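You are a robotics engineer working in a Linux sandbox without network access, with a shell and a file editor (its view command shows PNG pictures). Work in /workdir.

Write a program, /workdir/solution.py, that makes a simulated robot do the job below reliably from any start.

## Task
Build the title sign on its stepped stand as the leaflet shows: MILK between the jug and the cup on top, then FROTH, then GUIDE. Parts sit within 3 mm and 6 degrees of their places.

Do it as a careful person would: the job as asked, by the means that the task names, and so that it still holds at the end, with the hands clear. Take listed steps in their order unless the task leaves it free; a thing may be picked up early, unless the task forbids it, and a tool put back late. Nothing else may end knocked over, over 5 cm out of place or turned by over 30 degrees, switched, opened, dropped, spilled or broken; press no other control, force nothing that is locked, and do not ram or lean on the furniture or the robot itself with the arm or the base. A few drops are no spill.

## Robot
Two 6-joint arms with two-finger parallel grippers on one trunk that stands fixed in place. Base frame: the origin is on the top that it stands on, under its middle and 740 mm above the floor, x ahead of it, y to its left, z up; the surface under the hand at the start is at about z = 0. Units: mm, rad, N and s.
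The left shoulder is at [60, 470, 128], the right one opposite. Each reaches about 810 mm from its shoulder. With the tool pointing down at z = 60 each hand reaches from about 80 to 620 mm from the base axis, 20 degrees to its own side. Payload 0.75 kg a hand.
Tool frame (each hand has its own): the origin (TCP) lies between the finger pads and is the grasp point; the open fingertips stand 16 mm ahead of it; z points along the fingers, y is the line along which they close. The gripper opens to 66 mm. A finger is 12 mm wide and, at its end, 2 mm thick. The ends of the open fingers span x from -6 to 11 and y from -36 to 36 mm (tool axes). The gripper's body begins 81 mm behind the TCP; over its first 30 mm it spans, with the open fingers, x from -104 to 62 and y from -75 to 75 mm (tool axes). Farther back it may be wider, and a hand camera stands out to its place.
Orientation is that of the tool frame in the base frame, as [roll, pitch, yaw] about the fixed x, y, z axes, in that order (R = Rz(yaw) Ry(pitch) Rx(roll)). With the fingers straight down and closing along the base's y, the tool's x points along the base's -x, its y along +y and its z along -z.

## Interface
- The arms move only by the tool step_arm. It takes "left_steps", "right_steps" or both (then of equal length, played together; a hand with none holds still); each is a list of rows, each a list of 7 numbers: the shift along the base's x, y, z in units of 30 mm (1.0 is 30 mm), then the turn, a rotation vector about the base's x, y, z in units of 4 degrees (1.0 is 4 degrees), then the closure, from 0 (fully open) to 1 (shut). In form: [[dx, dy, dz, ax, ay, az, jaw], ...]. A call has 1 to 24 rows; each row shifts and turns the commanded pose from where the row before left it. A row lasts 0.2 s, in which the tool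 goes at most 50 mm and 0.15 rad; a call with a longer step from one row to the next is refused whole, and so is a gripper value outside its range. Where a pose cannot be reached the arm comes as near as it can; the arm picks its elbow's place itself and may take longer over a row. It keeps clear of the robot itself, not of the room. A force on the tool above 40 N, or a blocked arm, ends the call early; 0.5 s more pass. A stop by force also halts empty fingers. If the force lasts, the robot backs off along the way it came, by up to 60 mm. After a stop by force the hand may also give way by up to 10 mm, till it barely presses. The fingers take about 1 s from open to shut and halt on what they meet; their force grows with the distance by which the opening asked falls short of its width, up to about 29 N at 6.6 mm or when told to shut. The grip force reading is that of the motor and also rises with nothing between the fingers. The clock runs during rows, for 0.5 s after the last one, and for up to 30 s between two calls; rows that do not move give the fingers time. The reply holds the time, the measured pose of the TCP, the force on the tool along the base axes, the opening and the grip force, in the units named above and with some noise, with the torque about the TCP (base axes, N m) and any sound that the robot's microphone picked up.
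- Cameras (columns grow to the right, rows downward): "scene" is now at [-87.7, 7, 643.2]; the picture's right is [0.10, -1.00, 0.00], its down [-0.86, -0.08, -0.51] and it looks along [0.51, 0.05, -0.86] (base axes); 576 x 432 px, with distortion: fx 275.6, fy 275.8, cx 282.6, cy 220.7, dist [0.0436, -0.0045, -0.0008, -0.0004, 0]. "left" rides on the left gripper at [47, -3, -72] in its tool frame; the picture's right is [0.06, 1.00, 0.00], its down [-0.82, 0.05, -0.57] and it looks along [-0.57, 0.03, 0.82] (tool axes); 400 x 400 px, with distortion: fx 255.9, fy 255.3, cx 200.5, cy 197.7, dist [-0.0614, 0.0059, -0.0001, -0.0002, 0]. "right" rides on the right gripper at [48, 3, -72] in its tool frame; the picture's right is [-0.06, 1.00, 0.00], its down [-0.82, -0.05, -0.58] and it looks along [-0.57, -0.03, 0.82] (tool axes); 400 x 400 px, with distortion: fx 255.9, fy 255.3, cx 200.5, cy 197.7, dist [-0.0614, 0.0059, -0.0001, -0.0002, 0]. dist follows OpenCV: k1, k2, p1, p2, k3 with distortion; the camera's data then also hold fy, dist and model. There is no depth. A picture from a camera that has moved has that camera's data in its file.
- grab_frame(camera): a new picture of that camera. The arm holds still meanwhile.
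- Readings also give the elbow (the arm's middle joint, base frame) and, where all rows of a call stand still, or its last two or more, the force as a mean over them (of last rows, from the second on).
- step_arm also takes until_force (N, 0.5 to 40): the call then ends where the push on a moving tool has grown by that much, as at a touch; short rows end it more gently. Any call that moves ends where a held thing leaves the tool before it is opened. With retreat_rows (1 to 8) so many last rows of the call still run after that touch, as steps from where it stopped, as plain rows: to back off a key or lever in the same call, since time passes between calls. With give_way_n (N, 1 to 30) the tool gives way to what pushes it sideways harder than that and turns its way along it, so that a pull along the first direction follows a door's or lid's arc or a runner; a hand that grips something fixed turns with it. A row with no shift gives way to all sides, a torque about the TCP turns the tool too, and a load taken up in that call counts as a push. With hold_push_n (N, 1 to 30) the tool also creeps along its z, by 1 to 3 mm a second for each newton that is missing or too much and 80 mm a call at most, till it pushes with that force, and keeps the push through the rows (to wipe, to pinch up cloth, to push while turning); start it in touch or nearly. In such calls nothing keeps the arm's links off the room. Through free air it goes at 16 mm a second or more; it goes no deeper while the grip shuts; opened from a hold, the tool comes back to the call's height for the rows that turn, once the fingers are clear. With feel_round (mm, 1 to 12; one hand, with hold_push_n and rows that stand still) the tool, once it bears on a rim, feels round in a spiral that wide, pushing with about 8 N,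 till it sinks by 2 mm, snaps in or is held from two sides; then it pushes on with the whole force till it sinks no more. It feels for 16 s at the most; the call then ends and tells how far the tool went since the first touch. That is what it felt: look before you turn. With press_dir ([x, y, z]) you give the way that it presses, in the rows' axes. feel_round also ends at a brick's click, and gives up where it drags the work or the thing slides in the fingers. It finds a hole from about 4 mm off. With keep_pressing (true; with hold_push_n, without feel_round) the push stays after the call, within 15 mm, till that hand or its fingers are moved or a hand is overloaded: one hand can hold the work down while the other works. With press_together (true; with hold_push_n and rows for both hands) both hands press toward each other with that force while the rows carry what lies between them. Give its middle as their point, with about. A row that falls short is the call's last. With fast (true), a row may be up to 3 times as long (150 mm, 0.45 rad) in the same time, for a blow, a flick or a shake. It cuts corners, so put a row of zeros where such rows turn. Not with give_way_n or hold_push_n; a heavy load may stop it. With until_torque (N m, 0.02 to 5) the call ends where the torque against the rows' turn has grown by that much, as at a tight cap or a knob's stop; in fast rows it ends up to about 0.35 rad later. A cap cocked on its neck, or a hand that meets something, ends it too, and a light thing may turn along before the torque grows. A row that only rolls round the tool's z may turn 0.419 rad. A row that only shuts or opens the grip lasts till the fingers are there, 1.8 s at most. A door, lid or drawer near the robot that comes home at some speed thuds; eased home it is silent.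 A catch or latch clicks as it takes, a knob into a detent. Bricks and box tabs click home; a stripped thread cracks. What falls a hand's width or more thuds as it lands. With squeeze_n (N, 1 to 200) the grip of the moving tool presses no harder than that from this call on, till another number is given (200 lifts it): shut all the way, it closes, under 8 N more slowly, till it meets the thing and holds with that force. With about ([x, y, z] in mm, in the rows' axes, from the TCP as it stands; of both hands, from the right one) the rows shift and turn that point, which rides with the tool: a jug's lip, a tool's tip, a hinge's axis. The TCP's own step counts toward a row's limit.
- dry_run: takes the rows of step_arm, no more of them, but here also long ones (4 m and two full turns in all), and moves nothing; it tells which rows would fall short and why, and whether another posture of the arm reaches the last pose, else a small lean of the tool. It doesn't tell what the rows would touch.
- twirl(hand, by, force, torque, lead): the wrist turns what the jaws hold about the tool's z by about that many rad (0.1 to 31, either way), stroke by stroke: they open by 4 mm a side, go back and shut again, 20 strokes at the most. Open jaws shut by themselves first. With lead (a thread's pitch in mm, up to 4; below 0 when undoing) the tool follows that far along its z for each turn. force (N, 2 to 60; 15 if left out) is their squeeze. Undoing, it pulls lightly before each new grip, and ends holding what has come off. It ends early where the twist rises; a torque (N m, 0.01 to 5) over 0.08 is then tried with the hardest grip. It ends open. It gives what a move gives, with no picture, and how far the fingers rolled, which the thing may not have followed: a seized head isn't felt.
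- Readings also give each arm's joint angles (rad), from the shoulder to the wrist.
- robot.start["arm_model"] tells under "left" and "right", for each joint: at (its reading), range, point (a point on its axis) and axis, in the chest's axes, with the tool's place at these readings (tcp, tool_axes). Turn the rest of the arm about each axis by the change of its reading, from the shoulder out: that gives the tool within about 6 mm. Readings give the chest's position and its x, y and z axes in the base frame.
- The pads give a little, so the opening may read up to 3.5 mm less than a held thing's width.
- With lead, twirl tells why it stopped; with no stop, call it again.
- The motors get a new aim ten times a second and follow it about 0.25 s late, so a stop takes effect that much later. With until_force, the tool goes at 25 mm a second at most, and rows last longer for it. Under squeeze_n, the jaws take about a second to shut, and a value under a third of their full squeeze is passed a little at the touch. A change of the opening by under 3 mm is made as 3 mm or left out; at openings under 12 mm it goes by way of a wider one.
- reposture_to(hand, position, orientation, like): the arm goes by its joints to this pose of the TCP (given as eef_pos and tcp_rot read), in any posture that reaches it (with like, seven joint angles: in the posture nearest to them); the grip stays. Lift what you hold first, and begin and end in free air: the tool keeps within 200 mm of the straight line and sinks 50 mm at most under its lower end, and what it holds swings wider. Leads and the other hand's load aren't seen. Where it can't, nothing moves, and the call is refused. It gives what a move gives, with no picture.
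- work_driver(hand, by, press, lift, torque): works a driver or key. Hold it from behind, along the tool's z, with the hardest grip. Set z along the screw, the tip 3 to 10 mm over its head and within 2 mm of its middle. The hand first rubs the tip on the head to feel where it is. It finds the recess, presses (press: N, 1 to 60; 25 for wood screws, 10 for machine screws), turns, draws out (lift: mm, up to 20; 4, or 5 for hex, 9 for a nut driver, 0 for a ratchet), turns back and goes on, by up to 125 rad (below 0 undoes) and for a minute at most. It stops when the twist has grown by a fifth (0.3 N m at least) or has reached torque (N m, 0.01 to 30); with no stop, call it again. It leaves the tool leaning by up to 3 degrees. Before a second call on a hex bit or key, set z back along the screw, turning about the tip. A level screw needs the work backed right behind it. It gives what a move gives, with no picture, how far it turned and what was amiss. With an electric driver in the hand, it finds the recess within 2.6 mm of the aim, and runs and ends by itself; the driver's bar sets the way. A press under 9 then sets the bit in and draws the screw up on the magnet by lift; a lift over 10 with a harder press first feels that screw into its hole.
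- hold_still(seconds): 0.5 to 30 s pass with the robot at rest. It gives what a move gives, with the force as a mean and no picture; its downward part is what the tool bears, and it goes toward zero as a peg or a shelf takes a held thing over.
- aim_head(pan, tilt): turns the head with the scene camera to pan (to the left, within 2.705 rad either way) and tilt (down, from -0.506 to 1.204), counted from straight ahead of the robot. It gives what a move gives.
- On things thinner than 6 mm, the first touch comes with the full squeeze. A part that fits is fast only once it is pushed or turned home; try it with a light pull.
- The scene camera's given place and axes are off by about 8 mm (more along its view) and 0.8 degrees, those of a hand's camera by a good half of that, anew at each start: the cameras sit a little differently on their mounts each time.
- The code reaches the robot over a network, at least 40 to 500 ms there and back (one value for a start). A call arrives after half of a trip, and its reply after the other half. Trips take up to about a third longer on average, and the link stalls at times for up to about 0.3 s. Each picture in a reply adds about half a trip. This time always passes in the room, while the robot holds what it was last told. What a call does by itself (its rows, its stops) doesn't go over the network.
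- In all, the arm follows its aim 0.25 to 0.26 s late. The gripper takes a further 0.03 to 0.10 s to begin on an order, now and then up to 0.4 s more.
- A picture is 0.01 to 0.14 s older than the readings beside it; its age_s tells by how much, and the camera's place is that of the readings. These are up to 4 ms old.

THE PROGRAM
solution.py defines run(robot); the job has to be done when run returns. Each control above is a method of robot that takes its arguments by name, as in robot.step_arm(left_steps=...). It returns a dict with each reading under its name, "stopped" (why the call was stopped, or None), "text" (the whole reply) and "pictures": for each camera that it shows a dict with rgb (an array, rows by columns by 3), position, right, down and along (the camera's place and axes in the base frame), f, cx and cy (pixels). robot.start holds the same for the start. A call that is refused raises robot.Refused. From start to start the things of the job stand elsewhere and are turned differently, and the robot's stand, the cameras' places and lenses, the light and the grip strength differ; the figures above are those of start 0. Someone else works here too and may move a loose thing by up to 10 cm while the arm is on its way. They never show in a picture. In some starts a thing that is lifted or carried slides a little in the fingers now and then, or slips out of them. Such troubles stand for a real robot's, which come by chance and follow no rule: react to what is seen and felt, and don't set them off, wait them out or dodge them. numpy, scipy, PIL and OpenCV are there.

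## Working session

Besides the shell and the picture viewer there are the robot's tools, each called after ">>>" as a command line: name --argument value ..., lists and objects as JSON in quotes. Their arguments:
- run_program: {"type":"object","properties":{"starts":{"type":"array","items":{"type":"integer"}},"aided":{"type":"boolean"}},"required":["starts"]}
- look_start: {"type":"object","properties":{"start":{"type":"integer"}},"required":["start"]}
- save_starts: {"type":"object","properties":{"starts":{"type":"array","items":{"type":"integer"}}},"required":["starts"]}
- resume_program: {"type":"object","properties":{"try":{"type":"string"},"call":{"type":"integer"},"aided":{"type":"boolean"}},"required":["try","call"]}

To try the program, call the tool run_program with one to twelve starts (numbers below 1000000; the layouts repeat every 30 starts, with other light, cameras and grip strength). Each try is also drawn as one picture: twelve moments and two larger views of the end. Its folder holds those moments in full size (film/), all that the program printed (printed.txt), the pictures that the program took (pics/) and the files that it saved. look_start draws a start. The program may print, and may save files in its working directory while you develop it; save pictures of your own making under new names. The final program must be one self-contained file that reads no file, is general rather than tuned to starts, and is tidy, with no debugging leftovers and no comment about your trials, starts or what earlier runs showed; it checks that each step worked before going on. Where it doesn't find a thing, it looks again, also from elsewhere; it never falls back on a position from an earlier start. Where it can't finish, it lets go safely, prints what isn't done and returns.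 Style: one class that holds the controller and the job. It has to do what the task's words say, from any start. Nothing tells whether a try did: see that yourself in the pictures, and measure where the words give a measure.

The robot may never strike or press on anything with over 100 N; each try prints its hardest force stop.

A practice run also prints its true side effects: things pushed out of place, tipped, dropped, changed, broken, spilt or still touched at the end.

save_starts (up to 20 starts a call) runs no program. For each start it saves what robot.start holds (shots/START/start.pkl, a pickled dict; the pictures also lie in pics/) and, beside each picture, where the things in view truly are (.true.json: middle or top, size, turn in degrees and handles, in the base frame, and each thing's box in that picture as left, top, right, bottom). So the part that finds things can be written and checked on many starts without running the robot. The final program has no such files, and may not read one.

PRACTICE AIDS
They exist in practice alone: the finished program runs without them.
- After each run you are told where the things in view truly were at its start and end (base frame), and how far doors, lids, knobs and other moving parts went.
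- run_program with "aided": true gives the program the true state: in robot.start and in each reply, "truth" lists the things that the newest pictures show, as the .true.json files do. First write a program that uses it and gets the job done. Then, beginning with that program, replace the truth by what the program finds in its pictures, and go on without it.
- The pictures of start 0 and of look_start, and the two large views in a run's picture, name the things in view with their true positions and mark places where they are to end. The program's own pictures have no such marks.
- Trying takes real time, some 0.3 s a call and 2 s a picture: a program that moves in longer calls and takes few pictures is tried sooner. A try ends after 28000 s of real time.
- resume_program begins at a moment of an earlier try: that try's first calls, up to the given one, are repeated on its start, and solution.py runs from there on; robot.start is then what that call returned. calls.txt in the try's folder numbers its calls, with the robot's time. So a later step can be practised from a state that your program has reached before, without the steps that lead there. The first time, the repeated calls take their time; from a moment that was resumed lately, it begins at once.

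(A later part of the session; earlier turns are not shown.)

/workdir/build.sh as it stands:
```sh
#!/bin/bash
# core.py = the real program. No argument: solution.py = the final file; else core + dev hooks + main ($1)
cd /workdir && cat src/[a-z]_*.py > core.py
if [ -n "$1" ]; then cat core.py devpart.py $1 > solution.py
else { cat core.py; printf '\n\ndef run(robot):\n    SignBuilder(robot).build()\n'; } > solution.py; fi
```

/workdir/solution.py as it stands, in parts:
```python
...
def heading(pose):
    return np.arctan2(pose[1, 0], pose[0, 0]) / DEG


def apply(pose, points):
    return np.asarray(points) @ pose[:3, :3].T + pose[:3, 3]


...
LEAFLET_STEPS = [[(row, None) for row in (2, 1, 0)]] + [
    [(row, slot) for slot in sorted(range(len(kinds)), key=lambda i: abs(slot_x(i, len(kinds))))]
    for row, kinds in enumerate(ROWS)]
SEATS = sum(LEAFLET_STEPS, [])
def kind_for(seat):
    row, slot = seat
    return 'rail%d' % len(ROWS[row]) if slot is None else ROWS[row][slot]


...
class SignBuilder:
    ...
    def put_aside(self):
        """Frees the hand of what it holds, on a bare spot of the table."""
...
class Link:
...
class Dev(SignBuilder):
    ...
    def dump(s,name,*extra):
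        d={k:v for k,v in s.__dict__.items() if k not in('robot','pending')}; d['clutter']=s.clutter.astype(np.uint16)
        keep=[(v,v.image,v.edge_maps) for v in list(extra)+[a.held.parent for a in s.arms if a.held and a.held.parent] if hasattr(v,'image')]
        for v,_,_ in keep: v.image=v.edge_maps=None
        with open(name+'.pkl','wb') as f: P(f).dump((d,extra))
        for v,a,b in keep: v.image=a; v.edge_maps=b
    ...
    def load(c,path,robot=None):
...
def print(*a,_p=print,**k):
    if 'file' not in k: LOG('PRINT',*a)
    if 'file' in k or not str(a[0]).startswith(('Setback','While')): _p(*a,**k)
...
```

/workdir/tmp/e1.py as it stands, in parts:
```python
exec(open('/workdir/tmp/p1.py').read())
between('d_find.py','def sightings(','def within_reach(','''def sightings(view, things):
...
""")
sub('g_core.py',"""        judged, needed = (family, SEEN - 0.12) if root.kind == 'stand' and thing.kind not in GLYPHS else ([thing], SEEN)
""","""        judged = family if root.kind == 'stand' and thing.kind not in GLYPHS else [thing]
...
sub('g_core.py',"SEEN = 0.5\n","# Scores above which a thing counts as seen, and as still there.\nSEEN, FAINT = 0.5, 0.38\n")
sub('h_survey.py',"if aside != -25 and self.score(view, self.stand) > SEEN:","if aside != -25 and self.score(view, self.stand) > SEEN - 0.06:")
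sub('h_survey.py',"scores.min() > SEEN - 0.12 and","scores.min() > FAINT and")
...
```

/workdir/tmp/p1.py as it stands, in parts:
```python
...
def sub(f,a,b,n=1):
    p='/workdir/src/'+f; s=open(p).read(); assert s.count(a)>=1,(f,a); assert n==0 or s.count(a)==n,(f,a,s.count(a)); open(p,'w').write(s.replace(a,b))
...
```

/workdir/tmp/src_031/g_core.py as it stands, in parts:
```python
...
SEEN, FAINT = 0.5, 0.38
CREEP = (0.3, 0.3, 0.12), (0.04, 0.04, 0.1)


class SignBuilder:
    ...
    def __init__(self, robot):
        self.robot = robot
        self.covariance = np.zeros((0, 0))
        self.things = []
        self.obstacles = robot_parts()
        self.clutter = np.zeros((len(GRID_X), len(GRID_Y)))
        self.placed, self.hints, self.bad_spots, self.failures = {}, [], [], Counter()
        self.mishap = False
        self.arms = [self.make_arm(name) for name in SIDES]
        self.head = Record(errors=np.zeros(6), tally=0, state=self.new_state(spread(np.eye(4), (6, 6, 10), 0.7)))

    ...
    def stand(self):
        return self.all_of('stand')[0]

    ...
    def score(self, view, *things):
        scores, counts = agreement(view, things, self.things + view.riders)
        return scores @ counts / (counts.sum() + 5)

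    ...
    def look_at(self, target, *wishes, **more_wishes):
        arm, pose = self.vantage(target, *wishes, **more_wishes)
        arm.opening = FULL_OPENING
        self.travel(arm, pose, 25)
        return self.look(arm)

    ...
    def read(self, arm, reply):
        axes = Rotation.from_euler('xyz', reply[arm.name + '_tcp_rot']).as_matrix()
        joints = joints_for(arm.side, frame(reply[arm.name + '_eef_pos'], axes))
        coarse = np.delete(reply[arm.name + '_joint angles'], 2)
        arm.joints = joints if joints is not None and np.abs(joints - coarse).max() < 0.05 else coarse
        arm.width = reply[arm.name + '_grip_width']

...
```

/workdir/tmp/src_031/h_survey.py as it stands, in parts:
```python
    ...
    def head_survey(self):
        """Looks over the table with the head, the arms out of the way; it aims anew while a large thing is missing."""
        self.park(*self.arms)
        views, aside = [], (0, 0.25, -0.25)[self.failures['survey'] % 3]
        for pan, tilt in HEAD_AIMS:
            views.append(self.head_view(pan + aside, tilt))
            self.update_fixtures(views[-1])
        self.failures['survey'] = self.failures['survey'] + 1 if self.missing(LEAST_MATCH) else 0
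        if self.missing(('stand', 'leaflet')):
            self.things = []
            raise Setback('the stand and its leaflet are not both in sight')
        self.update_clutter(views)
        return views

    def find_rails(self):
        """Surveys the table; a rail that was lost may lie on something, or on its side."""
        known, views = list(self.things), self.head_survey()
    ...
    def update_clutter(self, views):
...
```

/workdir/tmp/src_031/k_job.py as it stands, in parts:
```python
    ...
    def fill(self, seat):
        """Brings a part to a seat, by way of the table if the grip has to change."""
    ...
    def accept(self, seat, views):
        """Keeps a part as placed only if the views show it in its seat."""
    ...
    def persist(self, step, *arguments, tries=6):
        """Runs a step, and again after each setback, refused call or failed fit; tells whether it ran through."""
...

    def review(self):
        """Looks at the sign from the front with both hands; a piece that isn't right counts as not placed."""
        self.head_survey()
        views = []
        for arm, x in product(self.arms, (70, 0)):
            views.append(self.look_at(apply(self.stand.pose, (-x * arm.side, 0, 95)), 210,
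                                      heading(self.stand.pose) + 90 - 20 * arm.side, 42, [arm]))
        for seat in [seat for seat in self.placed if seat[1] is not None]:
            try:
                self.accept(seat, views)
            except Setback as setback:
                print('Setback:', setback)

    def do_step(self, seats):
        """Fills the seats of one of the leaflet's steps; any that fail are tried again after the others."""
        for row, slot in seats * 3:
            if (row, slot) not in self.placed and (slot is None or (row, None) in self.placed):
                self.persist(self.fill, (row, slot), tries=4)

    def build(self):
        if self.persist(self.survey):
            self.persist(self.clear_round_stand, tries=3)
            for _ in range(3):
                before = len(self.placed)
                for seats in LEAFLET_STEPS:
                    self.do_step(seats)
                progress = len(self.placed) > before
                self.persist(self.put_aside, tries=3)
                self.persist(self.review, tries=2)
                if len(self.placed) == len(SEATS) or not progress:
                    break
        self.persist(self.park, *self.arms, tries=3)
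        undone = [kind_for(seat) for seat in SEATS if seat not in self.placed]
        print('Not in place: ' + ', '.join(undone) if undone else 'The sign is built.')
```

```bash
cd /workdir && grep -h "PRINT" runs/032_*/log.txt | sort | uniq -c | sort -rn | head -20; sed -n 305,345p runs/032_start235/log.txt | cut -c1-180; sed -n 52,66p runs/032_start224/log.txt | cut -c1-180; sed -n 108,125p runs/032_start234/log.txt | cut -c1-180; ls runs/031_start212 runs/030_start211
```

```text
     13 PRINT Setback: something is in the way of the hand
     12 PRINT The sign is built.
      2 PRINT Setback: the rail5 is not where it was
      1 PRINT t 2384.1 calls 1119 views 356 cpu 437
      1 PRINT t 1449.5 calls 702 views 216 cpu 242
      1 PRINT t 1394.0 calls 719 views 190 cpu 203
      1 PRINT t 1301.1 calls 750 views 210 cpu 219
      1 PRINT t 1299.0 calls 682 views 205 cpu 218
      1 PRINT t 1292.4 calls 640 views 194 cpu 196
      1 PRINT t 1276.5 calls 820 views 203 cpu 231
      1 PRINT t 1268.0 calls 702 views 210 cpu 218
      1 PRINT t 1266.0 calls 749 views 208 cpu 219
      1 PRINT t 1167.8 calls 670 views 201 cpu 203
      1 PRINT t 1163.1 calls 594 views 187 cpu 196
      1 PRINT t 1122.9 calls 669 views 187 cpu 194
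      1 PRINT Setback: the rail6 is not where it was
      1 PRINT Setback: the T does not go into its slot
      1 PRINT Setback: the M is not to be seen in its place
      1 PRINT Setback: the H does not go into its slot
     take jug right (248 -315 11 y-104 t0) w12 cost 3.5 
  view 95 r take c325 t731 sc 0.64 [ 0.1 -0.1 -0.4 -0.   0.2  0.1] low: rail5 0.38/69 rail6 0.37/28
     confirm jug 0.82 -> 0.82 own 0.82
     settle [-0.2 -0.4 -0.1] 1
  view 96 r take c327 t733 sc 0.65 [ 0.  -0.  -0.2 -0.1  0.1  0.1] low: rail5 0.36/72 rail6 0.35/28
     confirm jug 0.75 -> 0.75 own 0.75
     settle [ 0.1 -0.4  3.9] 0
     settle [ 0.4 -0.3 -0. ] 1
     shut 11.0
  view 97 r take c331 t739 sc 0.63 [-0.1  0.  -0.2 -0.   0.1 -0. ] low: rail5 0.36/42 rail5 0.45/32
     held 0.63 [-0.2 -0.1  0.  -0.1  0.2  0.1]
  view 98 r check c333 t744 sc 0.71 [-0.4 -0.1 -0.   0.  -0.1 -0.1] low:
     held 0.66 [ 0.   0.2  0.2  0.1  0.3 -0.4]
     confirm stand 0.61 -> 0.61 own 0.00
  view 99 r check c335 t747 sc 0.73 [-0.2 -0.   0.  -0.1 -0.1 -0.1] low:
     held 0.72 [ 0.1 -0.1  0.  -0.2  0.   0.1]
     confirm rail6 0.82 -> 0.82 own 0.73
  view 100 r check c337 t750 sc 0.74 [-0.2 -0.1  0.   0.  -0.1 -0. ] low:
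     held 0.68 [ 0.1  0.1  0.   0.1 -0.1  0. ]
     confirm rail6 0.82 -> 0.82 own 0.66
     settle [-0.1  0.8 -0. ] 1
     press3 [ 2.6 -2.6  3.6] -> [ 1.5 -2.   7.3  3.3  3.7  0.5]
     press1 [-0.  0. -2.] -> [ 0.7 -1.1  0.7 -0.3  0.5  0.3]
  view 101 r insert_piece c341 t758 sc 0.73 [-0.2 -0.  -0.1 -0.1 -0.1  0. ] low:
  view 102 r release c345 t763 sc 0.71 [-0.  -0.1 -0.1 -0.  -0.   0. ] low:
     misfit jug 0.74 [ 0.  0.  0. -0.  0. -0.] False
  view 103 h head_survey c348 t770 sc 0.76 [-0.1 -0.1 -0.4 -0.   0.  -0. ] low:
  view 104 h head_survey c350 t773 sc 0.77 [-0.  -0.3 -0.  -0.   0.1 -0. ] low:
  view 105 h head_survey c352 t776 sc 0.77 [ 0.1 -0.3 -0.  -0.  -0.  -0. ] low:
 inspect orange [ 299. -344.   20.] 2.5
  view 106 r inspect c354 t782 sc 0.64 [ 0.1 -0.1 -0.2  0.1 -0.1  0. ] low: stand 0.37/221
     identify cup 30 0.63 (293 -338 11 y54 t0); cup 21 0.57 (292 -341 2 y52 t36)F; cup 21 0.67 (305 -332 7 y-120 t26)F;
  view 107 r inspect c356 t797 sc 0.61 [ 0.1  0.2 -0.1 -0.   0.   0. ] low: stand 0.49/311 rail6 0.47/156
     identify cup 28 0.56 (293 -338 11 y55 t0); cup 20 0.53 (295 -325 10 y48 t26)F; cup 13 0.52 (293 -328 15 y49 t29)F;
     + cup (293 -338 11 y55 t0)
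  view 107 r map_piece c356 t797 sc 0.62 [ 0.   0.2 -0.1 -0.   0.1  0.1] low: stand 0.50/309 rail6 0.49/158
  view 108 h head_survey c359 t818 sc 0.76 [ 0.1 -0.  -0.3 -0.   0.  -0. ] low:
  view 109 h head_survey c361 t820 sc 0.78 [ 0.1 -0.3 -0.1 -0.   0.1 -0. ] low:
  view 110 h head_survey c363 t824 sc 0.77 [-0.  -0.2  0.1  0.  -0.   0. ] low:
PLAN c363 t824 (0, 5) cup right final cost 0.4 f-1 lean 0 at [-4.  0. 15.] cpu 0.8
     take cup right (293 -338 11 y55 t0) w12 cost 0.2 
  view 18 h head_survey c47 t146 sc 0.82 [ 0.   0.1  0.1 -0.   0.   0. ] low:
  view 19 h head_survey c49 t149 sc 0.83 [-0.  -0.5  0.1 -0.1 -0.   0.1] low:
  view 20 h head_survey c51 t152 sc 0.84 [-0.4 -0.3 -0.  -0.   0.  -0. ] low:
PLAN c58 t152 (2, None) rail5 left final cost 0.0 f-1 lean 0 at [0. 0. 5.] cpu 0.9
     take rail5 left (83 207 -0 y-77 t0) w28 cost 0.0 
  view 21 l take c60 t159 sc 0.49 [ 0.7 -0.3 -0.3  0.1 -0.1 -0.2] low: rail5 0.03/320
     confirm rail5 0.03 -> 0.03 own 0.03
PRINT Setback: the rail5 is not where it was
  view 22 h head_survey c64 t168 sc 0.82 [-0.1  0.   0.1 -0.   0.   0. ] low:
     + rail5 (69 128 -0 y-77 t0)
  view 23 h head_survey c66 t172 sc 0.83 [ 0.1 -0.4  0.1 -0.1 -0.   0.1] low:
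  view 24 h head_survey c68 t175 sc 0.84 [-0.4 -0.3  0.  -0.   0.  -0. ] low:
  view 25 l find_rails c71 t183 sc 0.85 [ 0.4  0.2 -0.4  0.2  0.  -0. ] low:
     confirm rail5 0.91 -> 0.91 own 0.91
  view 26 l find_rails c73 t189 sc 0.86 [ 0.4 -0.1 -0.  -0.1 -0.1 -0. ] low:
     press1 [ 0. -0. -3.] -> [ 0.7  0.3  0.5  2.8  0.1 -0.2]
  view 35 r seat_rail c102 t240 sc 0.79 [-0.  -0.2  0.2 -0.1  0.  -0. ] low:
     held 0.85 [ 0.   0.   0.   0.2 -0.   0. ]
  view 36 r release c106 t245 sc 0.77 [-0.1  0.5 -0.3  0.   0.1  0.1] low:
     misfit rail5 0.86 [ 0.  0.  0. -0. -0.  0.] False
PLAN c111 t245 (0, None) rail6 left final cost 0.0 f-1 lean 0 at [0. 0. 5.] cpu 0.9
     take rail6 left (-28 233 -0 y-86 t0) w28 cost 0.0 
  view 37 l take c114 t258 sc 0.01 [-0.  0.  0. -0.  0. -0.] low: rail6 0.01/298
     confirm rail6 0.01 -> 0.01 own 0.01
PRINT Setback: the rail6 is not where it was
  view 38 h head_survey c118 t267 sc 0.75 [-0.   0.3 -0.3 -0.  -0.   0. ] low:
     + rail6 (-102 236 0 y-90 t0)
  view 39 h head_survey c120 t271 sc 0.76 [-0.1  0.  -0.4 -0.   0.  -0. ] low:
  view 40 h head_survey c122 t274 sc 0.77 [ 0.6 -0.1  0.4 -0.  -0.1  0. ] low:
  view 41 l find_rails c126 t290 sc 0.85 [ 1.   0.5 -0.1  0.  -0.  -0.1] low:
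     confirm rail6 0.84 -> 0.84 own 0.84
  view 42 l find_rails c128 t296 sc 0.87 [-0.5  0.3  0.2  0.1 -0.   0.1] low:
     confirm rail6 0.86 -> 0.86 own 0.86
runs/030_start211:

runs/031_start212:
```

```bash
cd /workdir && cat tmp/p1.py && cp -r src tmp/src_032 && python - <<'EOF'
exec(open('/workdir/tmp/p1.py').read())
sub('g_core.py',"""        self.mishap = False
""","""        self.tries, self.vanished, self.mishap = Counter(), [], False
""")
sub('g_core.py',"""CREEP = (0.3, 0.3, 0.12), (0.04, 0.04, 0.1)
""","""CREEP = (0.3, 0.3, 0.12), (0.04, 0.04, 0.1)
TRIES_IN_A_ROW = 4
""")
sub('h_survey.py',"""        self.update_clutter(views)
        return views
""","""        self.update_clutter(views)
        self.vanished = [seat for seat, part in self.placed.items()
                         if max(self.score(view, part) for view in views) < FAINT]
        return views
""")
s=open('/workdir/src/k_job.py').read()
i=s.index('    def review(self):')
s=s[:i]+'''    def review(self):
        """Looks at the sign from the front with both hands; a part that isn't right counts as not placed."""
        self.put_aside()
        self.head_survey()
        views = []
        for arm, x in product(self.arms, (70, 0)):
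            views.append(self.look_at(apply(self.stand.pose, (-x * arm.side, 0, 95)), 210,
                                      heading(self.stand.pose) + 90 - 20 * arm.side, 42, [arm]))
        for seat in SEATS:
            if seat in self.placed and (seat[1] is not None or seat in self.vanished):
                try:
                    self.accept(seat, views)
                except Setback as setback:
                    print('Setback:', setback)
        self.vanished = []

    def next_seat(self):
        """The first empty seat in the leaflet's order; one that keeps failing waits for the others of its step."""
        if self.vanished:
            self.review()
        for seats in LEAFLET_STEPS:
            empty = [(row, slot) for row, slot in seats if (row, slot) not in self.placed
                     and self.tries[row, slot] < 3 * TRIES_IN_A_ROW and (slot is None or (row, None) in self.placed)]
            if empty:
                return min(empty, key=lambda seat: self.tries[seat] // TRIES_IN_A_ROW)
        return None

    def fill_seats(self):
        """Fills seat after seat; after each of the leaflet's steps the head checks that all still stands."""
        for seat in iter(self.next_seat, None):
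            self.tries[seat] += 1
            self.fill(seat)
            if seat not in self.placed:
                self.tries[seat] += TRIES_IN_A_ROW - 1
            elif any(seat in seats and self.placed.keys() >= set(seats) for seats in LEAFLET_STEPS[:-1]):
                self.head_survey()

    def build(self):
        if self.persist(self.survey):
            self.persist(self.clear_round_stand, tries=3)
            for _ in range(3):
                before = len(self.placed)
                self.tries.clear()
                self.persist(self.fill_seats, tries=40)
                progress = len(self.placed) > before
                self.persist(self.review, tries=4)
                if len(self.placed) == len(SEATS) or not progress:
                    break
        self.persist(self.park, *self.arms, tries=3)
        undone = [kind_for(seat) for seat in SEATS if seat not in self.placed]
        print('Not in place: ' + ', '.join(undone) if undone else 'The sign is built.')
'''
open('/workdir/src/k_job.py','w').write(s)
EOF
cat > main_resume.py <<'EOF'
def run(robot):
    s=Dev.load('/workdir/runs/032_start248/plan101.pkl',Link(robot))[0]
    s.tries=Counter(); s.vanished=[]
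    s.survey=s.clear_round_stand=None
    del s.survey, s.clear_round_stand
    Dev.survey=Dev.clear_round_stand=lambda s:None
    try: s.build()
    except Exception: print(traceback.format_exc()[-900:])
    s.dump('end'); print('t',s.robot.time,'calls',s.robot.calls,'views',s.n,'cpu %.0f'%time.process_time())
EOF
./build.sh main_resume.py && python -c "
import solution" && awk 'length>120' src/*.py; ls runs/032_start248/plan*
```

```text
import re
def sub(f,a,b,n=1):
    p='/workdir/src/'+f; s=open(p).read(); assert s.count(a)>=1,(f,a); assert n==0 or s.count(a)==n,(f,a,s.count(a)); open(p,'w').write(s.replace(a,b))
def between(f,a,b,new):
    p='/workdir/src/'+f; s=open(p).read(); i=s.index(a); j=s.index(b,i+1) if b else len(s); open(p,'w').write(s[:i]+new+s[j:])
runs/032_start248/plan021.pkl
runs/032_start248/plan029.pkl
runs/032_start248/plan037.pkl
runs/032_start248/plan044.pkl
runs/032_start248/plan049.pkl
runs/032_start248/plan056.pkl
runs/032_start248/plan064.pkl
runs/032_start248/plan072.pkl
runs/032_start248/plan077.pkl
runs/032_start248/plan085.pkl
runs/032_start248/plan093.pkl
runs/032_start248/plan101.pkl
runs/032_start248/plan111.pkl
runs/032_start248/plan118.pkl
runs/032_start248/plan120.pkl
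runs/032_start248/plan130.pkl
runs/032_start248/plan135.pkl
runs/032_start248/plan143.pkl
runs/032_start248/plan153.pkl
runs/032_start248/plan163.pkl
runs/032_start248/plan165.pkl
runs/032_start248/plan174.pkl
runs/032_start248/plan182.pkl
runs/032_start248/plan187.pkl
runs/032_start248/plan195.pkl
runs/032_start248/plan205.pkl
runs/032_start248/plan212.pkl
runs/032_start248/plan214.pkl
runs/032_start248/plan224.pkl
runs/032_start248/plan227.pkl
runs/032_start248/plan234.pkl
runs/032_start248/plan236.pkl
runs/032_start248/plan246.pkl
runs/032_start248/plan253.pkl
runs/032_start248/plan255.pkl
runs/032_start248/plan263.pkl
runs/032_start248/plan271.pkl
runs/032_start248/plan279.pkl
runs/032_start248/plan287.pkl
runs/032_start248/plan295.pkl
runs/032_start248/plan300.pkl
runs/032_start248/plan328.pkl
runs/032_start248/plan333.pkl
runs/032_start248/plan341.pkl
```

```bash
cd /workdir && python - <<'EOF'
exec(open('/workdir/tmp/p1.py').read())
sub('k_job.py',"""        for seat in SEATS:
            if seat in self.placed and (seat[1] is not None or seat in self.vanished):
                try:
                    self.accept(seat, views)
""","""        for row, slot in SEATS:
            if self.placed.keys() >= {(row, slot), (row, None)} and (slot is not None or (row, None) in self.vanished):
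                try:
                    self.accept((row, slot), views)
""")
sub('k_job.py',"""        if self.vanished:
            self.review()
""","""        if self.vanished:
            self.persist(self.review, tries=2)
""")
EOF
cat > main_resume.py <<'EOF'
def run(robot):
    s=Dev.load('/workdir/runs/032_start248/plan101.pkl',Link(robot))[0]
    s.tries=Counter(); s.vanished=[]
    Dev.survey=Dev.clear_round_stand=lambda s:None
    try: s.build()
    except Exception: print(traceback.format_exc()[-900:])
    s.dump('end'); print('t',s.robot.time,'calls',s.robot.calls,'views',s.n,'cpu %.0f'%time.process_time())
EOF
./build.sh main_resume.py && python -c "
import solution" && awk 'length>120' src/*.py
```

```text
(no output)
```

>>> resume_program --try "032_start248" --call 336

```text
start 248: the program ran to its end; ended at 1711 s after 457 calls; force stops 0; side effects: none; picture: runs/033_start248/film.png
truly, at the start (base frame, mm): stepped sign stand middle [418.0, -103.0, 59.0], turned -89.0 degrees; five-slot rail middle [128.0, -213.0, 8.0], turned -92.0 degrees; letter g middle [484.0, 173.0, 37.0], turned -68.0 degrees; letter u middle [387.0, -342.0, 38.0], turned -90.0 degrees; letter i middle [414.0, 194.0, 38.0], turned -68.0 degrees; letter d middle [431.0, 301.0, 38.0], turned -68.0 degrees; letter e middle [449.0, 258.0, 38.0], turned -68.0 degrees; five-slot rail middle [227.0, -174.0, 8.0], turned -91.0 degrees; letter f middle [466.0, 216.0, 38.0], turned -68.0 degrees; letter r middle [515.0, -524.0, 29.0], turned 75.0 degrees; letter o middle [443.0, -388.0, 37.0], turned -90.0 degrees; letter t middle [387.0, -296.0, 38.0], turned -90.0 degrees; letter h middle [379.0, 279.0, 38.0], turned -68.0 degrees; six-slot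 rail middle [286.0, -129.0, 8.0], turned -92.0 degrees; wooden jug picture middle [315.0, -377.0, 29.0], turned -7.0 degrees; letter m middle [443.0, -342.0, 38.0], turned -90.0 degrees
truly, at the end (base frame, mm): stepped sign stand middle [419.0, -101.0, 59.0], turned -90.0 degrees; five-slot rail middle [414.0, -102.0, 68.0], turned -90.0 degrees; letter g middle [361.0, -20.0, 47.0], turned -90.0 degrees; letter u middle [362.0, -60.0, 48.0], turned -90.0 degrees; letter i middle [363.0, -102.0, 48.0], turned -89.0 degrees; letter d middle [363.0, -143.0, 48.0], turned -89.0 degrees; letter e middle [363.0, -183.0, 48.0], turned -90.0 degrees; five-slot rail middle [362.0, -101.0, 22.0], turned -89.0 degrees; letter f middle [413.0, -20.0, 94.0], turned -89.0 degrees; letter r middle [413.0, -61.0, 94.0], turned -90.0 degrees; letter o middle [414.0, -101.0, 93.0], turned -90.0 degrees; letter t middle [414.0, -143.0, 94.0], turned -90.0 degrees; letter h middle [414.0, -184.0, 94.0], turned -90.0 degrees; six-slot rail middle [466.0, -101.0, 114.0], turned -90.0 degrees; wooden jug picture middle [466.0, 1.0, 140.0], turned -89.0 degrees; letter m middle [466.0, -39.0, 140.0], turned 90.0 degrees
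The sign is built.
t 1711.0 calls 457 views 249 cpu 208
```

```bash
cd /workdir && grep -n "PRINT\|^PLAN\|misfit.*True\| + " runs/033_start248/log.txt | cut -c1-150; ls runs/033_start248/film
```

```text
1:PLAN c0 t0 (1, 2) O right final cost 3.1 f1 lean 0 at [10.  0. 27.] cpu 0.8
22:PRINT Setback: something is in the way of the hand
41:PRINT Setback: the M is not to be seen in its place
59:     + M (429 -119 83 y-121 t90)
64:PLAN c80 t952 (0, 1) M right spot (215 -70 11 y180 t0) cost 36.4 f0 lean 60 at [ 0. -2. 41.] cpu 8.9
82:PLAN c99 t998 (0, 1) M right final cost 6.5 f1 lean 30 at [ 8.  0. 27.] cpu 0.6
113:PLAN c134 t1068 (1, 2) O right final cost 3.3 f-1 lean 0 at [-10.   0.  27.] cpu 0.8
141:PLAN c161 t1118 (1, 1) R right final cost 75.0 f-1 lean 10 at [ 2.  0. 36.] cpu 1.9
168:PLAN c188 t1175 (1, 3) T right final cost 2.5 f1 lean 0 at [ 0.  0. 27.] cpu 1.0
195:PLAN c213 t1221 (1, 0) F left final cost 3.3 f-1 lean 30 at [-6.  0. 24.] cpu 0.7
223:PLAN c241 t1276 (1, 4) H left spot (215 0 11 y0 t0) cost 16.1 f1 lean 10 at [10.  0. 24.] cpu 1.8
240:PLAN c260 t1318 (1, 4) H right final cost 2.1 f1 lean 10 at [10.  0. 24.] cpu 0.8
269:PLAN c294 t1386 (2, 2) I left final cost 6.7 f-1 lean 30 at [ 2.  0. 36.] cpu 0.9
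297:PLAN c322 t1436 (2, 1) U right final cost 2.6 f1 lean 10 at [10.  0. 27.] cpu 0.9
324:PLAN c345 t1482 (2, 3) D left final cost 17.4 f-1 lean 38 at [-6.  0. 36.] cpu 1.9
351:PLAN c370 t1532 (2, 0) G left final cost 3.5 f-1 lean 10 at [-10.   0.  27.] cpu 0.9
378:PLAN c396 t1577 (2, 4) E left spot (215 0 11 y0 t0) cost 15.7 f-1 lean 10 at [-8.  0. 24.] cpu 2.1
396:PLAN c412 t1606 (2, 4) E right final cost 1.8 f-1 lean 10 at [-8.  0. 24.] cpu 1.0
430:PRINT The sign is built.
431:PRINT t 1711.0 calls 457 views 249 cpu 208
00_0s.png
01_92s.png
02_181s.png
03_373s.png
04_711s.png
05_840s.png
06_946s.png
07_1062s.png
08_1325s.png
09_1538s.png
10_1667s.png
11_1711s.png
```

View /workdir/runs/033_start248/film.png

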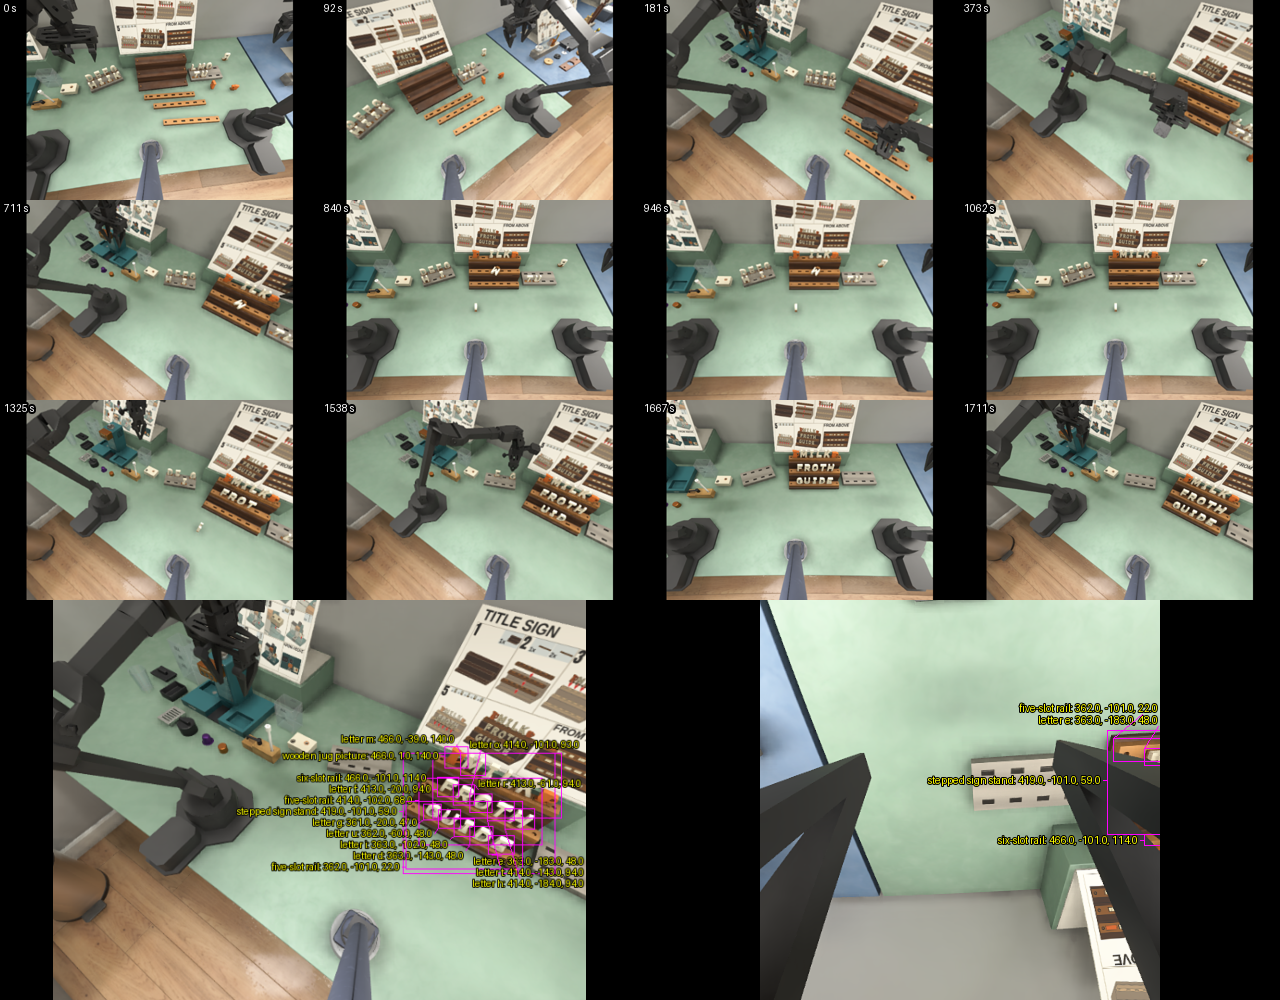

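```bash
cd /workdir && ./build.sh && cat src/a_geometry.py src/b_shapes.py src/e_arm.py
```

```text
"""Builds the MILK / FROTH / GUIDE sign on its stepped stand.

The head camera gives a rough map of the table. The hand cameras refine it by
fitting the edges of known shapes, and the same fits calibrate the arms. Each
part is looked at before it is taken, in the hand, and after it is put down.

Lengths are in mm. A pose is a 4 x 4 matrix. A part's x runs to the reader's
right, its y away from the reader and its z up.
"""
from collections import Counter
from functools import lru_cache
from itertools import product
from types import SimpleNamespace as Record

import cv2
import numpy as np
from numpy.linalg import inv, norm
from scipy.optimize import least_squares, linear_sum_assignment
from scipy.spatial.transform import Rotation

DEG = np.pi / 180
UP = np.array([0, 0, 1.0])


# ---------------------------------------------------------------- poses

def unit(v):
    return v / np.maximum(norm(v, axis=-1, keepdims=True), 1e-9)


def rot(vector):
    return cv2.Rodrigues(np.array(vector, float))[0]


def frame(place=(0, 0, 0), axes=None):
    pose = np.eye(4)
    pose[:3, 3] = place
    if axes is not None:
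        pose[:3, :3] = axes
    return pose


def turn(x=0, y=0, z=0):
    """A pure turn by a rotation vector in degrees."""
    return frame(axes=rot((x * DEG, y * DEG, z * DEG)))


def shift(x=0, y=0, z=0):
    return frame((x, y, z))


def level(x, y, z, yaw):
    return shift(x, y, z) @ turn(z=yaw)


def heading(pose):
    return np.arctan2(pose[1, 0], pose[0, 0]) / DEG


def apply(pose, points):
    return np.asarray(points) @ pose[:3, :3].T + pose[:3, 3]


def nudge(pose, step):
    """Shifts a pose and turns it about its own origin, in the outer axes."""
    return frame(pose[:3, 3] + step[:3], rot(step[3:]) @ pose[:3, :3])


def gap(to, start):
    """The nudge that takes start to `to`."""
    spin = Rotation.from_matrix(to[:3, :3] @ start[:3, :3].T).as_rotvec()
    return np.r_[to[:3, 3] - start[:3, 3], spin]


def apart(a, b):
    """Distance and angle (degrees) between two poses."""
    step = gap(a, b)
    return norm(step[:3]), norm(step[3:]) / DEG


def spread(pose, place, angle):
    """Covariance of a nudge, from deviations (mm, degrees) in the pose's axes."""
    axes = np.kron(np.eye(2), pose[:3, :3])
    sigma = np.r_[np.broadcast_to(place, 3), np.broadcast_to(angle, 3) * DEG]
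    return axes * sigma ** 2 @ axes.T


def lattice(*axes):
    return np.stack(np.meshgrid(*axes, indexing='ij'), -1).reshape(-1, len(axes))


def steps(reach, step):
    count = int(round(reach / step))
    return np.arange(-count, count + 1) * float(step)


# ---------------------------------------------------------------- shapes

def rect(u, v, width, height):
    return [(u + a * width / 2, v + b * height / 2)
            for a, b in ((-1, -1), (1, -1), (1, 1), (-1, 1))]


def arc(u, v, a, b, start=0, end=360, count=16):
    t = np.linspace(start, end, count, endpoint=abs(end - start) < 360) * DEG
    return list(zip(u + a * np.cos(t), v + b * np.sin(t)))


def mirrored(half, middle=()):
    return half + list(middle) + [(-x, z) for x, z in half[::-1]]


FOOT, TAB, THICK = 4, 11, 12
RAIL_HEIGHT, RACK_HEIGHT, PEG_X, SLOT_PITCH, RACK_PITCH = 16, 20, 128, 41, 46
STEP_SEATS = ((47, 106), (-5, 60), (-57, 14))
ROWS = (('jug', 'M', 'I', 'L', 'K', 'cup'), tuple('FROTH'), tuple('GUIDE'))
GLYPHS = {
    'D': [[(-15, 42), (-15, 0)] + arc(-2, 21, 17, 21, -90, 90, 11),
          [(-7, 34), (-7, 8)] + arc(-2, 21, 9, 13, -90, 90, 11)],
    'E': [[(-13, 42), (-13, 0), (14, 0), (14, 8), (-5, 8), (-5, 17), (10, 17),
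           (10, 25), (-5, 25), (-5, 34), (14, 34), (14, 42)]],
    'F': [[(-13, 42), (-13, 0), (-5, 0), (-5, 17), (10, 17), (10, 25), (-5, 25),
           (-5, 34), (14, 34), (14, 42)]],
    'G': [arc(0, 21, 16.3, 21, 47, 316, 17)
          + [(16, 8), (16, 23), (1, 23), (1, 15), (7.4, 15)]
          + arc(0, 21, 8, 13.2, 320, 47, 15)],
    'H': [mirrored([(7, 17), (7, 0), (15, 0), (15, 42), (7, 42), (7, 25)])],
    'I': [mirrored([(9, 0), (9, 8), (4, 8), (4, 34), (9, 34), (9, 42)])],
    'K': [[(-15, 0), (-7, 0), (-7, 14.2), (-3.3, 17), (7.3, 0), (16.8, 0), (2.2, 24),
           (16.4, 42), (6.4, 42), (-7, 26.3), (-7, 42), (-15, 42)]],
    'L': [[(-13, 0), (14, 0), (14, 8), (-5, 8), (-5, 42), (-13, 42)]],
    'M': [mirrored([(1.8, 8), (9, 24.5), (9, 0), (17, 0), (17, 42), (8, 42)], [(0, 24)])],
    'O': [arc(0, 21, 16.2, 21, count=24), arc(0, 21, 8, 13.2, count=20)],
    'R': [[(-15, 42), (-15, 0), (-7, 0), (-7, 16.4), (-2.3, 16.4), (6.5, 0), (15.8, 0),
           (6.5, 17.6)] + arc(1.1, 29.2, 13.2, 12.8, -50, 90, 8),
          [(-7, 34.1), (-7, 24.3)] + arc(1.1, 29.2, 4.9, 4.9, -90, 90, 8)],
    'T': [mirrored([(4, 0), (4, 34), (15, 34), (15, 42)])],
    'U': [[(-15, 42)] + arc(0, 14.7, 15, 14.7, 180, 360, 13) + [(15, 42), (7, 42)]
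          + arc(0, 14.7, 7, 6.9, 360, 180, 9) + [(-7, 42)]],
    'jug': [[(-16, 0), (7, 0), (6.6, 10), (17, 15), (17, 36), (3, 36), (2.7, 40),
             (-4.8, 40), (-17.3, 42), (-12.3, 31)],
            [(4, 32), (12.8, 32), (12.9, 17.5), (5.5, 13.7)]],
    'cup': [[(-14, 0), (2, 0), (4, 2.5), (-0.4, 3.7), (3, 9.7), (8, 9.5), (12, 10.7),
             (15.8, 13.8), (16.8, 18), (15.8, 22.2), (12.5, 25.8), (8, 27), (5, 27),
             (5, 30), (-17, 30), (-16, 12), (-11.7, 3.7), (-16, 2.5)],
            [(4.6, 23), (8, 23), (11.6, 21.4), (12.7, 18), (11.4, 15), (8, 13.5),
             (4.1, 13.7)]],
}
SYMMETRIC = tuple('HIMOTU')
PAINTED = {'white': [kind for kind in GLYPHS if len(kind) == 1], 'orange': ['jug', 'cup']}
INVENTORY = Counter(sum(ROWS, ()), stand=1, leaflet=1, rack=2, rail5=2, rail6=1)
PRISM_AXES = {'x': np.eye(3)[[1, 2, 0]], 'y': np.eye(3)[[0, 2, 1]], 'z': np.eye(3)}


def prism(loops, axis, start, end, paint):
    """An outline with holes, drawn out along an axis."""
    rings = []
    for number, loop in enumerate(loops):
        a = np.array(loop, float)
        b = np.roll(a, -1, 0)
        anticlockwise = np.sum(a[:, 0] * b[:, 1] - a[:, 1] * b[:, 0]) > 0
        rings.append(a if anticlockwise == (number == 0) else a[::-1])
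    a = np.vstack(rings)
    return Record(rings=rings, a=a, b=np.vstack([np.roll(r, -1, 0) for r in rings]),
                  axes=PRISM_AXES[axis], paint=paint,
                  low=np.r_[a.min(0), start], high=np.r_[a.max(0), end])


def inside(solid, points):
    """Which points of the prism's plane lie on its material."""
    a, b = solid.a, solid.b
    u, v = points[:, :1], points[:, 1:2]
    rise = np.where(b[:, 1] == a[:, 1], 1e-9, b[:, 1] - a[:, 1])
    crossing = a[:, 0] + (v - a[:, 1]) * (b[:, 0] - a[:, 0]) / rise
    return (((a[:, 1] > v) != (b[:, 1] > v)) & (u < crossing)).sum(1) % 2 == 1


SHARP, HOLLOW, ROUNDED = range(3)


def make_shape(prisms, spacing, boxes=None):
    """Samples the edges of a set of prisms, and boxes them for clearance tests."""
    rows = []

    def add(solid, p, q, normal_a, normal_b, kind):
        length = norm(q - p)
        count = max(1, int(round(length / spacing - 0.01)))
        for t in (np.arange(count) + 0.5) / count:
            vectors = np.array([p + t * (q - p), (q - p) / length, normal_a, normal_b])
            rows.append(np.r_[(vectors @ solid.axes).ravel(), kind, length / count])

    for solid in prisms:
        start, end = solid.low[2], solid.high[2]
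        for ring in solid.rings:
            way = unit(np.roll(ring, -1, 0) - ring)
            normal = np.c_[way[:, 1], -way[:, 0], np.zeros(len(way))]
            for i, (p, q) in enumerate(zip(ring, np.roll(ring, -1, 0))):
                for depth, facing in ((start, -1), (end, 1)):
                    add(solid, np.r_[p, depth], np.r_[q, depth], normal[i],
                        (0, 0, facing), SHARP)
                convex = way[i - 1, 0] * way[i, 1] > way[i - 1, 1] * way[i, 0]
                smooth = way[i - 1] @ way[i] > 0.85
                if convex or not smooth:
                    add(solid, np.r_[p, start], np.r_[p, end], normal[i - 1], normal[i],
                        ROUNDED if smooth else SHARP if convex else HOLLOW)
    rows = np.array(rows)
    if boxes is None:
        boxes = [(solid.low @ solid.axes, solid.high @ solid.axes) for solid in prisms]
    boxes = np.array(boxes, float)
    low, high = boxes[:, 0].min(0), boxes[:, 1].max(0)
    return Record(prisms=prisms, points=rows[:, :3], ways=rows[:, 3:6],
                  normal_a=rows[:, 6:9], normal_b=rows[:, 9:12], kind=rows[:, 12],
                  span=rows[:, 13], boxes=boxes, low=low, high=high, middle=(low + high) / 2,
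                  radius=norm(high - low) / 2)


def piece_shape(name):
    loops = [[(x, z + FOOT) for x, z in loop] for loop in GLYPHS[name]]
    half = THICK / 2
    return make_shape([prism(loops, 'y', -half, half, 'white' if len(name) == 1 else 'orange'),
                       prism([rect(0, 0, 34, THICK)], 'z', 0, FOOT, 'tan'),
                       prism([rect(0, 0, 18, 8)], 'z', -TAB, 0, 'tan')], 1.5)


def slot_x(index, count):
    return (index - (count - 1) / 2) * SLOT_PITCH


def rail_shape(count):
    holes = [rect(slot_x(i, count), 0, 19, 9) for i in range(count)]
    holes += [arc(x, 0, 4.7, 4.7) for x in (-PEG_X, PEG_X)]
    return make_shape([prism([rect(0, 0, 280, 27.8)] + holes, 'z', 0.3, RAIL_HEIGHT, 'tan')], 2.5)


RACK_SEATS = [((i - 1.5) * RACK_PITCH, y) for y in (28, -28) for i in range(4)]


def rack_shape():
    holes = [rect(x, y, 20.6, 10.2) for x, y in RACK_SEATS]
    return make_shape([prism([rect(0, 0, 188, 92)] + holes, 'z', 2, RACK_HEIGHT, 'grey')], 3)


def stand_shape():
    side = [(-78, 2), (78, 2), (78, 106), (26, 106), (26, 60), (-26, 60), (-26, 14), (-78, 14)]
    prisms = [prism([side], 'x', -142, 142, 'brown')]
    boxes = [((-142, front, 0), (142, 78, top)) for front, top in ((26, 106), (-26, 60), (-78, 14))]
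    for (y, z), x in product(STEP_SEATS, (-PEG_X, PEG_X)):
        prisms.append(prism([arc(x, y, 4, 4)], 'z', z, z + 11.5, 'tan'))
        boxes.append(((x - 4, y - 4, z), (x + 4, y + 4, z + 12)))
    return make_shape(prisms, 3, boxes)


def leaflet_shape():
    """The leaflet leaning back on its riser; the origin lies under its lower edge."""
    sheet = [(0, 106), (3, 106), (154, 365), (151, 366)]
    boxes = [((-221, -8, 0), (221, 210, 102))]
    backs = (0, 4, 8, 13, 18, 24, 32, 42, 55, 70, 90, 115, 151)
    boxes += [((-212, a, 100), (212, 190, 106 + 1.73 * b)) for a, b in zip(backs, backs[1:])]
    return make_shape([prism([sheet], 'x', -210, 210, 'paper'),
                       prism([rect(0, 101, 440, 212)], 'z', 0, 100, 'green')], 5, boxes)


SHAPES = {name: piece_shape(name) for name in GLYPHS}
SHAPES.update(rail5=rail_shape(5), rail6=rail_shape(6), rack=rack_shape(), stand=stand_shape(),
              leaflet=leaflet_shape())


def make_thing(kind, pose, parent=None):
    """A thing on the map. It is carried along when its parent is moved."""
    return Record(kind=kind, shape=SHAPES[kind], pose=pose, parent=parent, state=None)


def obstacle(pose, *boxes):
    """Something to keep clear of, given as boxes."""
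    boxes = np.array(boxes, float)
    return Record(kind='obstacle', pose=pose,
                  shape=Record(boxes=boxes, low=boxes[:, 0].min(0), high=boxes[:, 1].max(0)))


def ancestry(thing):
    while thing is not None:
        yield thing
        thing = thing.parent


def among(thing, things):
    return any(thing is other for other in things)


def middle(thing):
    return apply(thing.pose, thing.shape.middle)


# ---------------------------------------------------------------- arm geometry

SIDES = {'left': 1, 'right': -1}
UPPER_ARM, FOREARM, HAND = np.array([60.0, 0, 300]), 300.0, 200.0
TOOL_AXES = np.array([[0, 0, 1], [0, 1, 0], [-1, 0, 0.0]])
JOINT_LOW = np.array([-1.2, -1.4, 0.1, -2.2, 0.2, -2.98])
JOINT_HIGH = np.array([2.4, 1.18, 3.0, 2.2, 2.14, 2.98])
FULL_OPENING, EMPTY_OPENING, FINGERTIP = 66.0, 5.0, np.array([3.0, 0, 16])
DOWN = turn(y=180)
MOST_TRIM = 0.05


def shoulder(side):
    return np.array([60.0, 470.0 * side, 128.1])


def chain(side, joints):
    """The tool's pose, and each joint's axis and a point on it."""
    place, axes, ways, points = shoulder(side), np.eye(3), [], []
    links = (((0, 0, -side), 0, (0, 0, 0)), ((0, 1, 0), 0, UPPER_ARM),
             ((0, 1, 0), -np.pi / 2, (0, 0, 0)), ((-side, 0, 0), 0, (FOREARM, 0, 0)),
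             ((0, 1, 0), 0, (0, 0, 0)), ((-side, 0, 0), 0, (HAND, 0, 0)))
    for angle, (way, offset, link) in zip(joints, links):
        ways.append(axes @ way)
        points.append(place)
        axes = axes @ rot(np.multiply(way, angle + offset))
        place = place + axes @ link
    return frame(place, axes @ TOOL_AXES), np.array(ways), np.array(points)


def joints_for(side, pose):
    """Elbow-up joint angles for a tool pose; None if it is too far off."""
    wrist = pose[:3, 3] - HAND * pose[:3, 2] - shoulder(side)
    upper, reach = norm(UPPER_ARM), norm(wrist)
    if not 60 < reach < upper + FOREARM - 0.5:
        return None
    swing = np.arctan2(wrist[1], wrist[0])
    slope = np.arctan2(np.hypot(*wrist[:2]), wrist[2])
    upper_slope = slope - np.arccos((upper ** 2 + reach ** 2 - FOREARM ** 2) / (2 * upper * reach))
    fore_slope = slope + np.arccos((FOREARM ** 2 + reach ** 2 - upper ** 2) / (2 * FOREARM * reach))
    lift = upper_slope - np.arctan2(UPPER_ARM[0], UPPER_ARM[2])
    own = (rot((0, 0, swing)) @ rot((0, fore_slope - np.pi / 2, 0))).T @ pose[:3, :3] @ TOOL_AXES.T
    return np.array([-side * swing, lift, fore_slope - lift, -side * np.arctan2(own[1, 0], -own[2, 0]),
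                     np.arccos(np.clip(own[0, 0], -1, 1)), -side * np.arctan2(own[0, 1], own[0, 2])])


# An arm's errors: joint offsets, then nudges of the tool and of the arm's base.
ARM_DOUBT = np.r_[np.array([1.5, 1, 1, 3, 2, 2]) * DEG, [1.5] * 3, [0.4 * DEG] * 3,
                  [3.5] * 3, [0.4 * DEG] * 3]


def mountings(side, errors):
    """The true base and tool, each relative to the one that the readings assume."""
    root = frame(shoulder(side))
    return nudge(root, errors[12:]) @ inv(root), nudge(np.eye(4), errors[6:12])


def error_rates(side, joints, at):
    """How a pose at the place `at`, carried by the tool, changes with the arm's errors."""
    tool, ways, points = chain(side, joints)
    columns = [np.c_[np.cross(ways, at - points), ways]]
    for axes, origin in ((tool[:3, :3].T, tool[:3, 3]), (np.eye(3), shoulder(side))):
        columns += [np.c_[axes, np.zeros((3, 3))], np.c_[np.cross(axes, at - origin), axes]]
    return np.vstack(columns).T


def joint_lag(side, joints):
    """How far each joint's command must lead it against the arm's weight, and against friction."""
    tool, ways, pivots = chain(side, joints)
    load = (np.cross(UP, apply(tool, (0, 0, -110)) - pivots) * ways).sum(1) / 1e5
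    return (load * (0, -4, -2.9, -9.3, -4.8, 0),
            np.abs(load) * (0, 2.5, 2.2, 0, 0, 0) + np.array([1.5, 2, 0.1, 2.5, 3.3, 2.4]) / 1e3)


def box_points(low, high, spacing):
    axes = [np.linspace(a, b, max(2, int(np.ceil((b - a) / spacing)) + 1)) for a, b in zip(low, high)]
    points = lattice(*axes)
    return points[((points == low) | (points == high)).any(1)]


def finger_points():
    rows = []
    for back in (0, 5, 10, 16, 23, 31, 38, 46, 55, 64):
        low, high = -2 - 0.365 * back, np.interp(back, (0, 31, 46, 64), (8.3, 14.3, 20, 28))
        outer = np.interp(back, (0, 31, 46, 64), (2.5, 15.4, 21, 26))
        rows.append(lattice(np.linspace(low, high, 2 + int(back / 15)), (0.093 * back, outer), (16 - back,)))
    return np.vstack(rows + [box_points((-28, 8, -81), (28, 30, -58), 16)])


FINGER_POINTS = finger_points()
HAND_POINTS = np.vstack([box_points(*box) for box in (
    ((-21, -79, -114), (21, 79, -77), 15), ((-29, -45, -114), (29, 45, -77), 20),
    ((35, -21, -104), (66, 21, -65), 14), ((-108, -27, -144), (-30, 27, -86), 18),
    ((-43, -43, -235), (43, 43, -111), 28))])


def hand_points(opening):
    finger = FINGER_POINTS + (0, opening / 2, 0)
    return np.vstack([finger, finger * (1, -1, 1), HAND_POINTS])


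def robot_parts():
    """The camera's pole and the arms' bases."""
    parts = [obstacle(np.eye(4), ((-48, -48, 0), (48, 48, 25)), ((-50, -25, 0), (25, 25, 130)),
                      ((-95, -25, 130), (0, 25, 330)), ((-170, -40, 330), (-40, 40, 700)))]
    for side in SIDES.values():
        parts.append(obstacle(shift(*shoulder(side)[:2]), *[
            ((-x, -y, 0), (x, y, 170)) for x, y in ((78, 25), (68, 48), (48, 68), (25, 78))]))
    return parts


def back_wall(leaflet):
    """The wall behind the leaflet's riser, and the other leaflets that stand along it."""
    return obstacle(shift(x=leaflet.pose[0, 3]), ((190, -1500, 0), (900, 1500, 1500)),
                    ((-35, 590, 0), (190, 1500, 400)), ((-35, -1500, 0), (190, -590, 400)))


def arm_outlines(side, joints):
    """Sets of points whose hulls cover an arm's base, its links and its hand."""
    tool, _, pivots = chain(side, joints)
    cube = lattice(*[(-50, 50)] * 3)
    return [lattice((-190, 110), (-110, 110), (0, 30)) + pivots[0] * (1, 1, 0),
            apply(tool, lattice((-110, 70), (-80, 80), (-200, 20)))] + [
        np.vstack([a + cube, b + cube]) for a, b in zip([pivots[0] * (1, 1, 0), *pivots[1:4]], pivots[1:5])]


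def clearance(points, things):
    """The least distance from the points to the things' boxes; negative inside one."""
    least = 100.0
    for thing in things:
        local = apply(inv(thing.pose), points)
        local = local[((local > thing.shape.low - least) & (local < thing.shape.high + least)).all(1)]
        if len(local):
            low, high = thing.shape.boxes[:, 0, None], thing.shape.boxes[:, 1, None]
            beyond = np.maximum(low - local, local - high)
            distance = norm(np.maximum(beyond, 0), axis=2) + np.minimum(beyond.max(2), 0)
            least = min(least, distance.min())
            if least < -2:
                break
    return least
```

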